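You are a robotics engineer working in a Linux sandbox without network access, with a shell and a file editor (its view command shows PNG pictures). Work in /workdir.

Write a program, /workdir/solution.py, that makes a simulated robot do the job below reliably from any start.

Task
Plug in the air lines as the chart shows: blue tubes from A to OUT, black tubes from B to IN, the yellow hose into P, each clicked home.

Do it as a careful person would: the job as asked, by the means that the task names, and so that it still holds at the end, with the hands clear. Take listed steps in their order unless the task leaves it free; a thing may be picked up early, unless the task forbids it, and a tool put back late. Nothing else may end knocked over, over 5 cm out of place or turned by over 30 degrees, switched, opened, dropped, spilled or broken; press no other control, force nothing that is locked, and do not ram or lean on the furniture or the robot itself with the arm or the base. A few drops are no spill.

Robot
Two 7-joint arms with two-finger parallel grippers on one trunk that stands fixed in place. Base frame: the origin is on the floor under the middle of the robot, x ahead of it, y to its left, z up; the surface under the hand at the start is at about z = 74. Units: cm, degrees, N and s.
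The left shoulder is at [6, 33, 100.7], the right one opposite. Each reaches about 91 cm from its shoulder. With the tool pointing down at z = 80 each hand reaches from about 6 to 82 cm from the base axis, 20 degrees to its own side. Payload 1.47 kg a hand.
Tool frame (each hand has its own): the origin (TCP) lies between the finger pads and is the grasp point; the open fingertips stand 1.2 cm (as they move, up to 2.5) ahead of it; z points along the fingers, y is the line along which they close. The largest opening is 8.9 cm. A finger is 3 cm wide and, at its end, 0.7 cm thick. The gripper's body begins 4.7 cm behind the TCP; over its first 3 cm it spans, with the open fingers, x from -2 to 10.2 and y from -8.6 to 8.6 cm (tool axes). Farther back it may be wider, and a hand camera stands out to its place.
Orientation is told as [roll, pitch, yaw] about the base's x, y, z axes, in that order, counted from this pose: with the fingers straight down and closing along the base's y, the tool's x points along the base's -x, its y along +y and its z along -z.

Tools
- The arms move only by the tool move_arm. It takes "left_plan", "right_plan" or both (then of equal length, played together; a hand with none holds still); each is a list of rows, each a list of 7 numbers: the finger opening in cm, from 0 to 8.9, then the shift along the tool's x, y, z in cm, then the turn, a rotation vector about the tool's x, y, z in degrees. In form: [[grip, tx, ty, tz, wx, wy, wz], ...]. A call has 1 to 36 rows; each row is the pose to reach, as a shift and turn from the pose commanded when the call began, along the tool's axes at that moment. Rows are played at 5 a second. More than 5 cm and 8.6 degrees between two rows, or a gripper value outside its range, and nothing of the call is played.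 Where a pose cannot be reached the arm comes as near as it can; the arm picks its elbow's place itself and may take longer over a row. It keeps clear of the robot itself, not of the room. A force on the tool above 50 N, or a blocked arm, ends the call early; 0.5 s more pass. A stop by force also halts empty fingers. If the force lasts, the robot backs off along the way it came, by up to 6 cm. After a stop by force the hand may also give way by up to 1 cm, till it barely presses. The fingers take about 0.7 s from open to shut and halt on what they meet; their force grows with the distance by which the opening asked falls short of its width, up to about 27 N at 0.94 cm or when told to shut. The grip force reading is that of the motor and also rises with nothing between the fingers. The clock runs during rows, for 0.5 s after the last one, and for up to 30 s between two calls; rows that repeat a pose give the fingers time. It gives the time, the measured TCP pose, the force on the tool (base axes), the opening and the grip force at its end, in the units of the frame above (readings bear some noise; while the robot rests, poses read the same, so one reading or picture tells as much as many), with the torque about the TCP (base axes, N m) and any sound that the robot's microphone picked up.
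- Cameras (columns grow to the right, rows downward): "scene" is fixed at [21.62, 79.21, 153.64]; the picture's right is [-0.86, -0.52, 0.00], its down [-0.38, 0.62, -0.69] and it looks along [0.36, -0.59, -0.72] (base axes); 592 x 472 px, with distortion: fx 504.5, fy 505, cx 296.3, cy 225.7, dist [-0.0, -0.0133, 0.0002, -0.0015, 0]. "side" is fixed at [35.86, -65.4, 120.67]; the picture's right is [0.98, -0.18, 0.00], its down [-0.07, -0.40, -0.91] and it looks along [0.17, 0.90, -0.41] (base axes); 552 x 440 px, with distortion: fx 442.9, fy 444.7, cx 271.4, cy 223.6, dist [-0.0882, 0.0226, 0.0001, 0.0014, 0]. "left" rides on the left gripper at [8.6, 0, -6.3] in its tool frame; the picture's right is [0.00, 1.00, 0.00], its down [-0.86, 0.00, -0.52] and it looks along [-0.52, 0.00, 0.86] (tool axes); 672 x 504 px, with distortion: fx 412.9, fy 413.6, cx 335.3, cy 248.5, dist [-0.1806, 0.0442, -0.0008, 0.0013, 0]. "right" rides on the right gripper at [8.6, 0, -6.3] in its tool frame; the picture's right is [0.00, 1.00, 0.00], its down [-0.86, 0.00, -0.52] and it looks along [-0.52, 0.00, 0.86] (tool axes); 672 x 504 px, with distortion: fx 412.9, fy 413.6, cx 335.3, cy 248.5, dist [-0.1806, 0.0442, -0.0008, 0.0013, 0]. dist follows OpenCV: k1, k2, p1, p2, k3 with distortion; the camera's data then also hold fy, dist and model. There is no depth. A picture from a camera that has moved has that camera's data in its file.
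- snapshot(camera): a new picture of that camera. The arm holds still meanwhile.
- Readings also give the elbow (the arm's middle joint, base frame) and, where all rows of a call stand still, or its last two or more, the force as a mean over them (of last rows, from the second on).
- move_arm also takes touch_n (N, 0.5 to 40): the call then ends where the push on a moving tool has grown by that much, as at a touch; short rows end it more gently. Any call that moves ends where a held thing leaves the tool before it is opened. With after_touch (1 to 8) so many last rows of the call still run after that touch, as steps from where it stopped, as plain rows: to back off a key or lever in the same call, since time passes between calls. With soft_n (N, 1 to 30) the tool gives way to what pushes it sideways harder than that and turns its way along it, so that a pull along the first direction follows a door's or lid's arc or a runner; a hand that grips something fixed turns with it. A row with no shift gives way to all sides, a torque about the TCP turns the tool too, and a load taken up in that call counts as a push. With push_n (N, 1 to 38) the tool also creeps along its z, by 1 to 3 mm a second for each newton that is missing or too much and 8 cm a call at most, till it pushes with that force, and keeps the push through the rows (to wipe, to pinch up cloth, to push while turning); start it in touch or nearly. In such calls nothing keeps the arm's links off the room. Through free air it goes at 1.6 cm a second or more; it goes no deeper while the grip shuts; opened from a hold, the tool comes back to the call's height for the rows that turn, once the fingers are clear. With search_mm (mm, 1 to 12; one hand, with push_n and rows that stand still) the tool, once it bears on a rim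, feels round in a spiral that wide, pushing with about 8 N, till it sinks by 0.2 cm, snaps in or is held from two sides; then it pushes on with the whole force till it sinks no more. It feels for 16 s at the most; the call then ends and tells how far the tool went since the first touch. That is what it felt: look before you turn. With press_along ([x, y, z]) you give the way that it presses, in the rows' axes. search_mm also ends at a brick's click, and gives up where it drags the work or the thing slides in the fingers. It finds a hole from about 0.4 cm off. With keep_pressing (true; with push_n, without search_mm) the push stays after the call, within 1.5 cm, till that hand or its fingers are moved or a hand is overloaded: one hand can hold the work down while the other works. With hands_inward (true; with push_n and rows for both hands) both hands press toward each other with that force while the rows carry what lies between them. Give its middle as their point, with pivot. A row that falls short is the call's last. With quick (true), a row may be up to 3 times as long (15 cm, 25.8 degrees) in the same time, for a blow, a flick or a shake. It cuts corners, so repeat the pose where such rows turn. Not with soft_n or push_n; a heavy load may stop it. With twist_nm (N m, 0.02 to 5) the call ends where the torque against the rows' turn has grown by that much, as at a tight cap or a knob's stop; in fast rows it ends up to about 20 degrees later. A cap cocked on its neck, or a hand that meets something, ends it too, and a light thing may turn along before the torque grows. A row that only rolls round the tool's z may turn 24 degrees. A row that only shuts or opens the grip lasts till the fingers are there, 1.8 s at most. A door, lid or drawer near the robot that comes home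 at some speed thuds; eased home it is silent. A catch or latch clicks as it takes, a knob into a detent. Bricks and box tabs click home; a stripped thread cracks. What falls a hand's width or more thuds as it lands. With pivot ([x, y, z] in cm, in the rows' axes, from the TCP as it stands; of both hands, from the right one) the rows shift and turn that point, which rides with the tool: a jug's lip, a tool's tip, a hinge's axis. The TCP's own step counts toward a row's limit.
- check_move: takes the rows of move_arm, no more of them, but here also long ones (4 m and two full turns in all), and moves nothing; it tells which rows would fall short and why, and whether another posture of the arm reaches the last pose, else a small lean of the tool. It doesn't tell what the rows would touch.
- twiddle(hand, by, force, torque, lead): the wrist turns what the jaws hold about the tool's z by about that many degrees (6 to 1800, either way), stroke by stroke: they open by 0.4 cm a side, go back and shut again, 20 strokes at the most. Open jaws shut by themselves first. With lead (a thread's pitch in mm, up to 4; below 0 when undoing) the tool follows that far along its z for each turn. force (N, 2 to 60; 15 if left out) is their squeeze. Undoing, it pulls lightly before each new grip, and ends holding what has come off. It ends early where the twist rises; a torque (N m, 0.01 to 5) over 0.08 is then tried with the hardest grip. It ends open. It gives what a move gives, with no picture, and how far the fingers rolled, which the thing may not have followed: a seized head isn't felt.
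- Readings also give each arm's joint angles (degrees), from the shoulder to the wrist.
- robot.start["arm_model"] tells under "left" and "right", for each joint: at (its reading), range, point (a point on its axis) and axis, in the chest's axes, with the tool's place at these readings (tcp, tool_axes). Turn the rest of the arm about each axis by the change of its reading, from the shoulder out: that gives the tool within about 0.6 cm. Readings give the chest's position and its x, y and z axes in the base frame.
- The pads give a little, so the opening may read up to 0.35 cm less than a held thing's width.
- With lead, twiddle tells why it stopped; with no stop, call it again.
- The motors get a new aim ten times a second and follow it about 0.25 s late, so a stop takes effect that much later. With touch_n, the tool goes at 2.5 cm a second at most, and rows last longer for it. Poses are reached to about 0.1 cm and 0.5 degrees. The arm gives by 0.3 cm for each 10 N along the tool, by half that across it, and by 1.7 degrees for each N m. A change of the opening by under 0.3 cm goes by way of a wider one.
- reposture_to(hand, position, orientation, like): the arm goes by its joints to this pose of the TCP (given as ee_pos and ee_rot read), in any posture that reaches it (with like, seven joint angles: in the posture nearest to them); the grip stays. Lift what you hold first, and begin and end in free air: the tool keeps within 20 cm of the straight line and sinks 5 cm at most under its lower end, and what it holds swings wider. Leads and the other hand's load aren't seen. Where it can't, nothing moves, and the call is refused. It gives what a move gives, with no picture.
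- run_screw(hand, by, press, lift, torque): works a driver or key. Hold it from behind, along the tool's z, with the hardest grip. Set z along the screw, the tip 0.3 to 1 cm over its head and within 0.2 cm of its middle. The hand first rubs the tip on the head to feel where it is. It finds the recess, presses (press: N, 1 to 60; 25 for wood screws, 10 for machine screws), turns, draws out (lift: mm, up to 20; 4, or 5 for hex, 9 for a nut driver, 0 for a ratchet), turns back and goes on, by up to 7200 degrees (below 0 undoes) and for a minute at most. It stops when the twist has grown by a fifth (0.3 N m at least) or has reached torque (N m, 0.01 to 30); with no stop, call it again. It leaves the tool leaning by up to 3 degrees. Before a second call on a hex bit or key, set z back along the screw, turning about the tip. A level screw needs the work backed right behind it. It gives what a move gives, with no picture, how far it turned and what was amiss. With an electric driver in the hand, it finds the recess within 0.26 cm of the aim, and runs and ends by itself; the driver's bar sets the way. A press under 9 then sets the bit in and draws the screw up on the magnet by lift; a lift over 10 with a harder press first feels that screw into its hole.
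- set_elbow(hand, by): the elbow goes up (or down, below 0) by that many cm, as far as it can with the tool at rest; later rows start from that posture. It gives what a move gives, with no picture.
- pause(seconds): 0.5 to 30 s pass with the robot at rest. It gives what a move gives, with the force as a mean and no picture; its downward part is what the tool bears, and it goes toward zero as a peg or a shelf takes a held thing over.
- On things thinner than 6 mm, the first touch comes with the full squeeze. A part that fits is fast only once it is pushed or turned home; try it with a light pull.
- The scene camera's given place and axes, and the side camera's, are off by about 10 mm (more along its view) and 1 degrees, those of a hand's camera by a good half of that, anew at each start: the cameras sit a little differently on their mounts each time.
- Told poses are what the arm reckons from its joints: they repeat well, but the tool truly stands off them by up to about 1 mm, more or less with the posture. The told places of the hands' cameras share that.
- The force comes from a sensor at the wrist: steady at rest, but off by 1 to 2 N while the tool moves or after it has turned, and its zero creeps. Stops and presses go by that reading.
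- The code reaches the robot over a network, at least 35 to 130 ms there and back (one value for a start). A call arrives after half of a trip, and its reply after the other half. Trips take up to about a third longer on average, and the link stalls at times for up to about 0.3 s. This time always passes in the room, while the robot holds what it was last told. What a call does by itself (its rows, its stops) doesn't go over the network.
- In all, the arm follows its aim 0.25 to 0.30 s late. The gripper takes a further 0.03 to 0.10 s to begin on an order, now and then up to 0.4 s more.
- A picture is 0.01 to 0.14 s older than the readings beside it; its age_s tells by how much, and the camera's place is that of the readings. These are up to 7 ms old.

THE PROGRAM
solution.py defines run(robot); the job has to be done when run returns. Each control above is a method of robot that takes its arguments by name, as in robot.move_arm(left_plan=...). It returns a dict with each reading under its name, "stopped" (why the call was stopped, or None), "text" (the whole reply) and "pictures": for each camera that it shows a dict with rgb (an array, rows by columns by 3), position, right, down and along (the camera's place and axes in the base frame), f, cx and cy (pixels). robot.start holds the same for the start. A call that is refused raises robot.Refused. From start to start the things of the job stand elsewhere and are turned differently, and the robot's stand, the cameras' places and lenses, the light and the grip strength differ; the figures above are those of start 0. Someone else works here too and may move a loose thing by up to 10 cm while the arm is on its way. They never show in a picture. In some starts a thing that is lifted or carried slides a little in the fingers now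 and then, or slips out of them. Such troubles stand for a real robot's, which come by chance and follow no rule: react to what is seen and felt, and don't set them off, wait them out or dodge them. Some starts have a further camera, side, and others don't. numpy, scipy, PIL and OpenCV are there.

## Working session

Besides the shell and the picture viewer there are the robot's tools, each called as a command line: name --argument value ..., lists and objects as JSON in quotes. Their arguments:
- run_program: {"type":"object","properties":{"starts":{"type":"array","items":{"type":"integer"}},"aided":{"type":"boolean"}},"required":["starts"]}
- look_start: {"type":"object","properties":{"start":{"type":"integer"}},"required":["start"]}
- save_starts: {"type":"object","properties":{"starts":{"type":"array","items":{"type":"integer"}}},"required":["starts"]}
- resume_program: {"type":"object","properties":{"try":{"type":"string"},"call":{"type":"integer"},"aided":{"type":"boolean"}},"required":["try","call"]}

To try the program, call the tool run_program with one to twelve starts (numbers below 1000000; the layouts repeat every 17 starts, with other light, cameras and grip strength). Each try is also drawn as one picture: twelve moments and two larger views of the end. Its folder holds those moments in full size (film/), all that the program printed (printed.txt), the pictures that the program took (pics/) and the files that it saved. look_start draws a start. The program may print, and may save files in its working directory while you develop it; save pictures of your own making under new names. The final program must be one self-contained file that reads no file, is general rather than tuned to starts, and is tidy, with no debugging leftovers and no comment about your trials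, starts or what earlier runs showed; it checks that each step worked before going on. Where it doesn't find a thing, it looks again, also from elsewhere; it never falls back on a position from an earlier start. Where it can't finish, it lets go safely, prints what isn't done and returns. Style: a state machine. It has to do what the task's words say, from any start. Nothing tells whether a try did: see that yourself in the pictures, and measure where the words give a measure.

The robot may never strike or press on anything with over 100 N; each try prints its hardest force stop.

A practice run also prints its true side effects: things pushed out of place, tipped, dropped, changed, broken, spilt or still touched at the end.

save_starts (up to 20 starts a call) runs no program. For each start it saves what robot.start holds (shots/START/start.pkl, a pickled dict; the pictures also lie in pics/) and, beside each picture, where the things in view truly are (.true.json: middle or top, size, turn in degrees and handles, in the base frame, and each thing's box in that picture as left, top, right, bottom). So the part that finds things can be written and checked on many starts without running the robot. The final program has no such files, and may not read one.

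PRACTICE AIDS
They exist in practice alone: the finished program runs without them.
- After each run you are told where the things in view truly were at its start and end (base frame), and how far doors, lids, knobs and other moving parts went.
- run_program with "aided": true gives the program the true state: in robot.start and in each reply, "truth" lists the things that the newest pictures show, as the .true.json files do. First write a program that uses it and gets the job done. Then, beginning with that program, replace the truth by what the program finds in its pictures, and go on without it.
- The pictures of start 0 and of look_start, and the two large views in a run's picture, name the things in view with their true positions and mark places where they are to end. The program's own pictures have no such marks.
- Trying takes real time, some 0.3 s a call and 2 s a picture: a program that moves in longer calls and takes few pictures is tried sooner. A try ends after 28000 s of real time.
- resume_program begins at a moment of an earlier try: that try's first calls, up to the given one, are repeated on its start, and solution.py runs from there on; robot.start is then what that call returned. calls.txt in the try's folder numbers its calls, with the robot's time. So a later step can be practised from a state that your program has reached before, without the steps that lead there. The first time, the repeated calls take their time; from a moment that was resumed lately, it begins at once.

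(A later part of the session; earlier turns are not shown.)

View /workdir/view/ends.png

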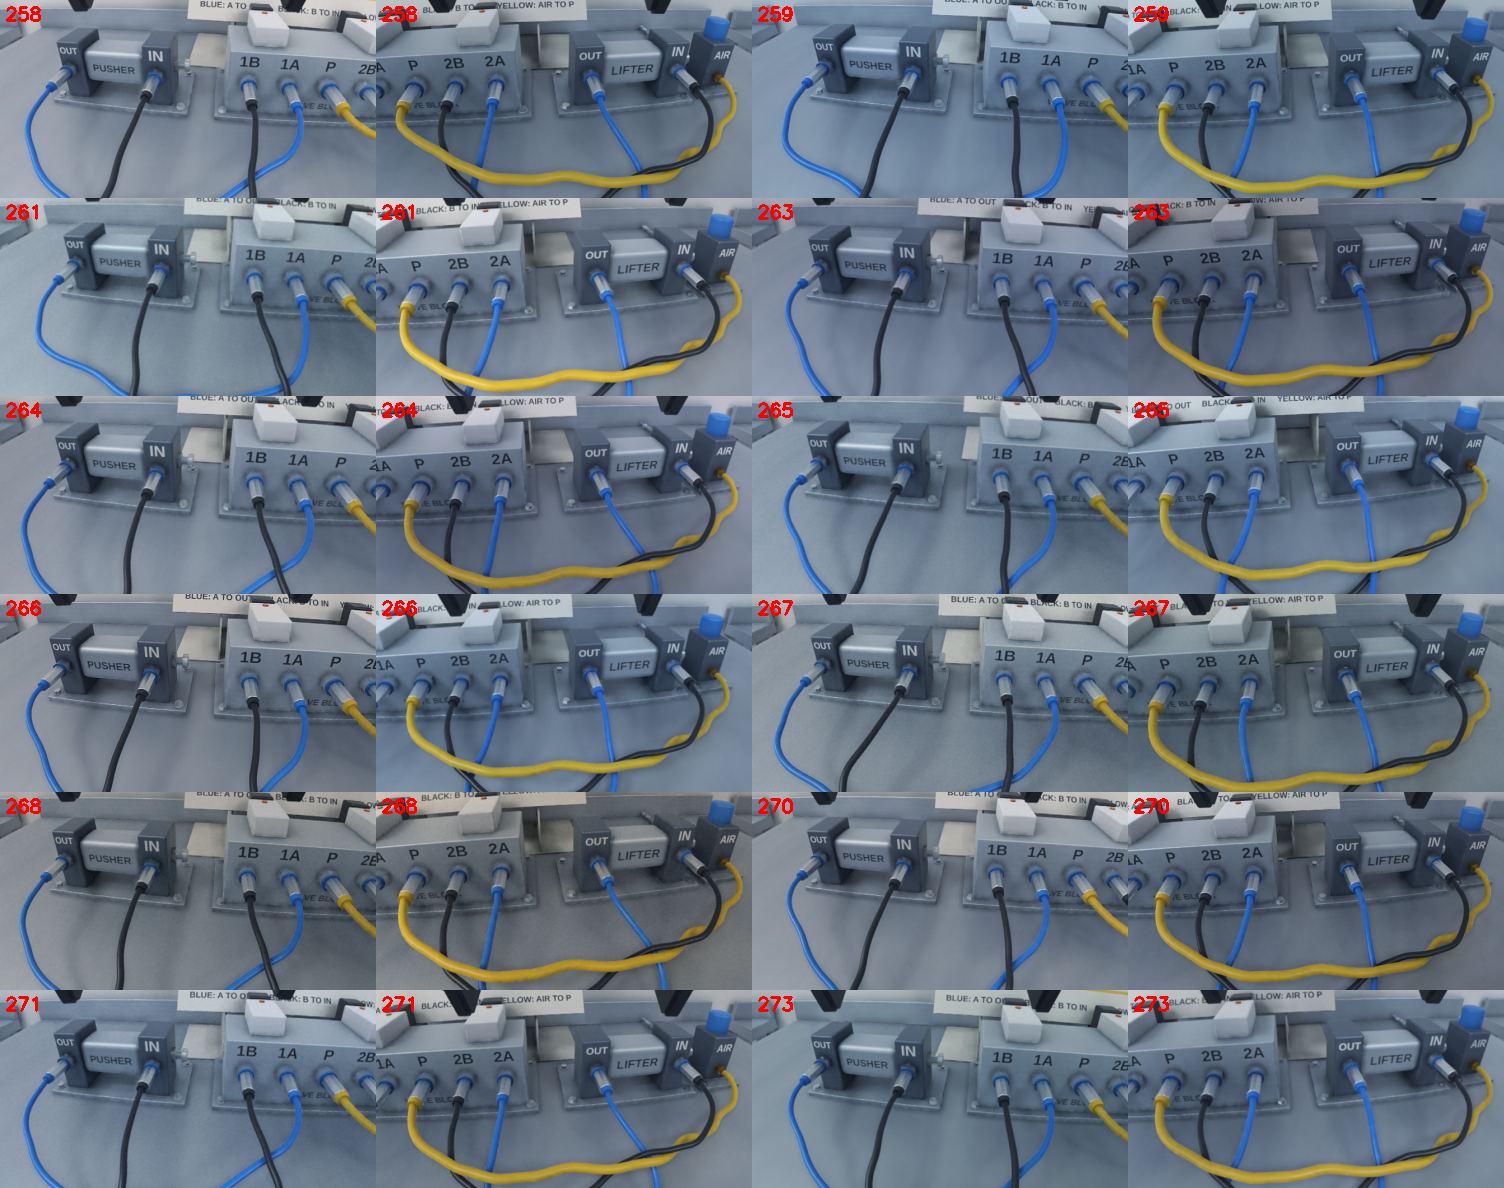

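View /workdir/runs/066_start267/film.png

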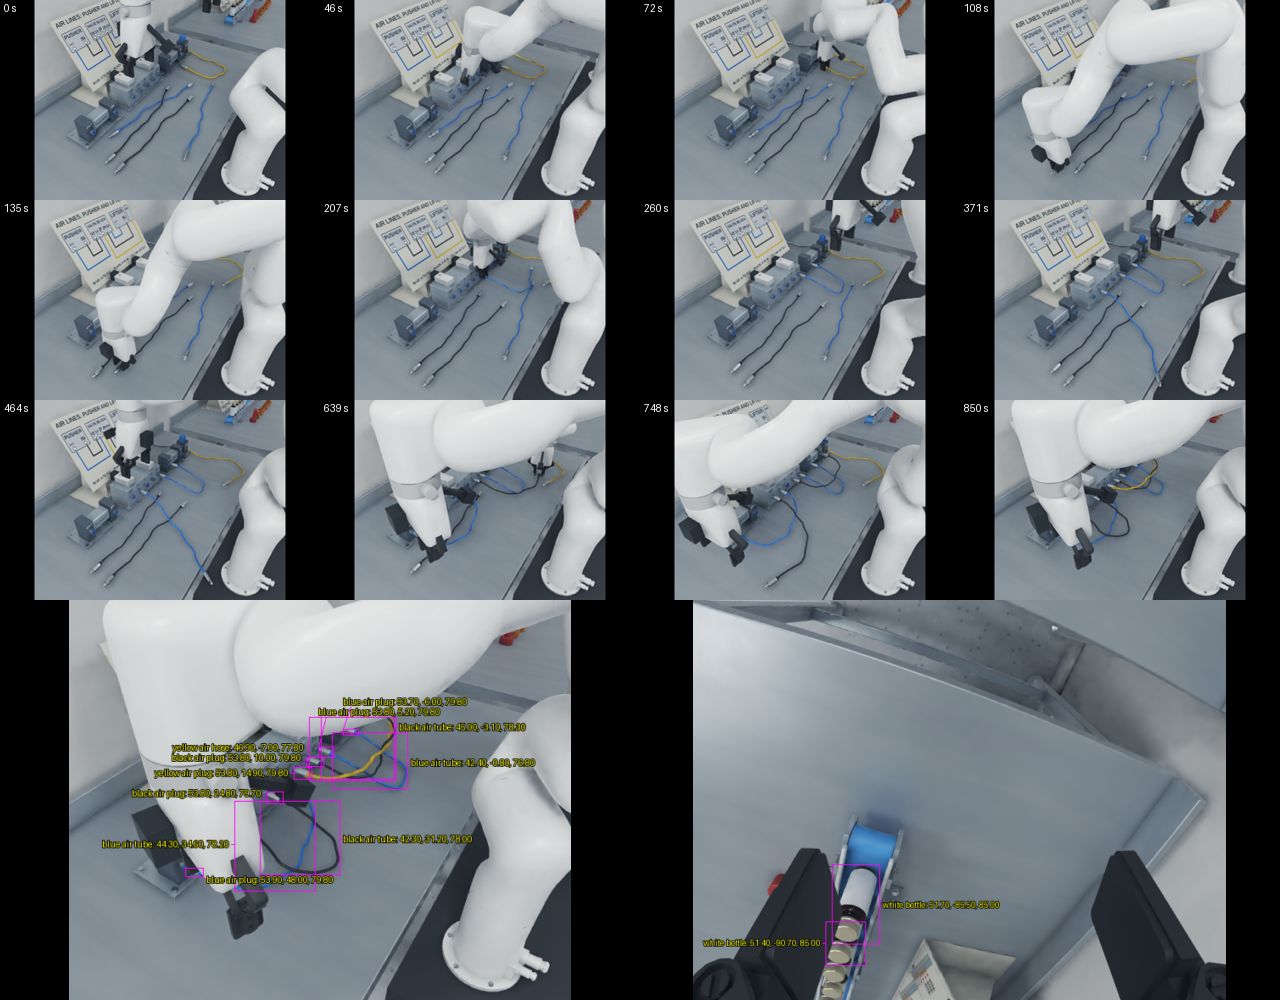

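View /workdir/view/s267.png

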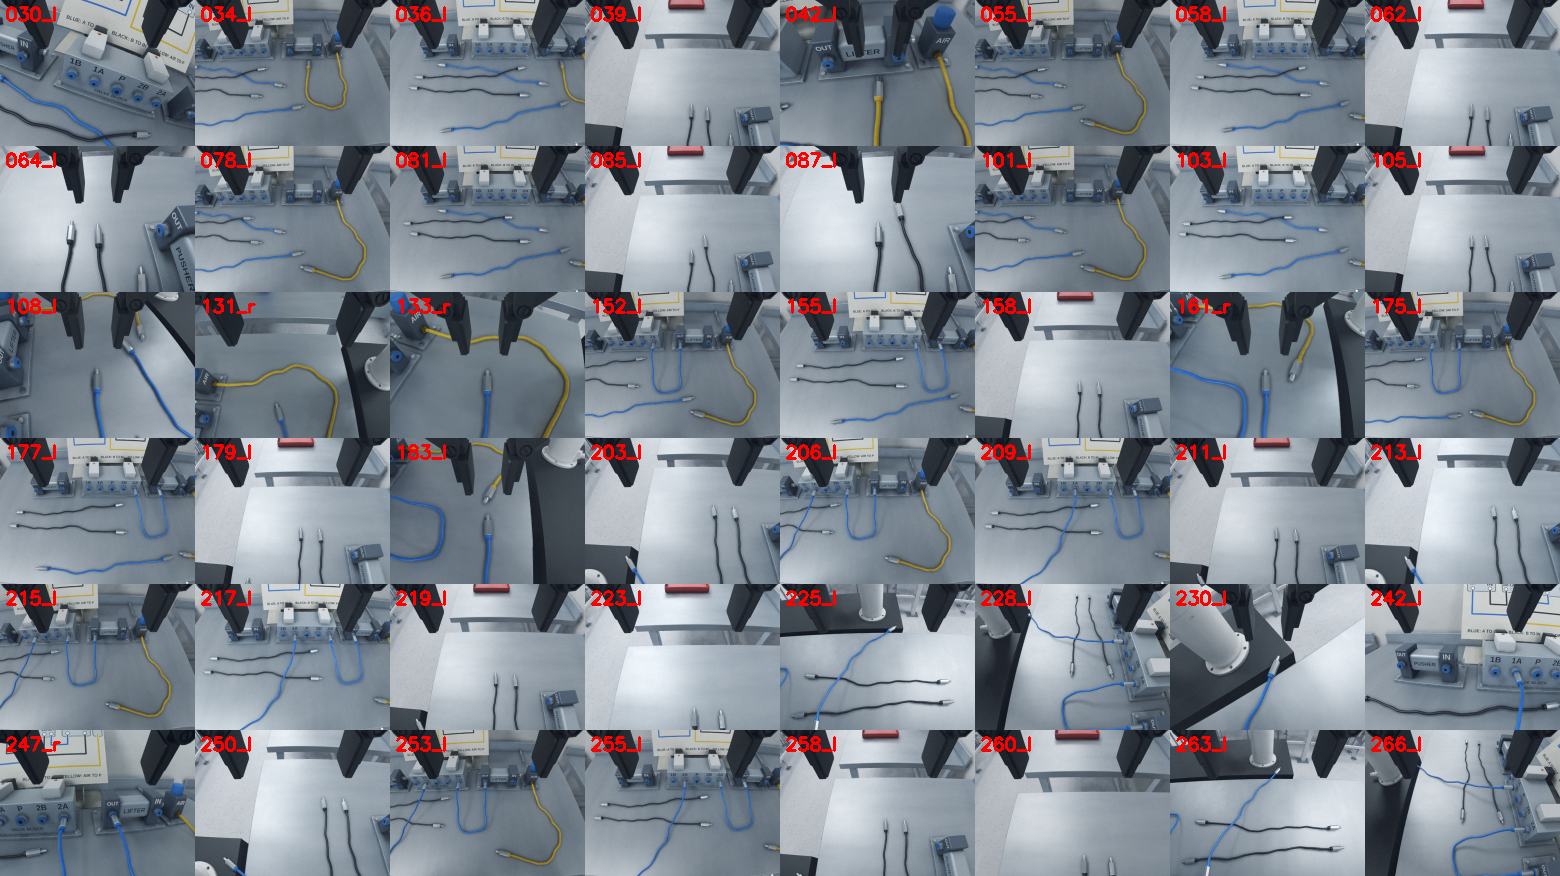

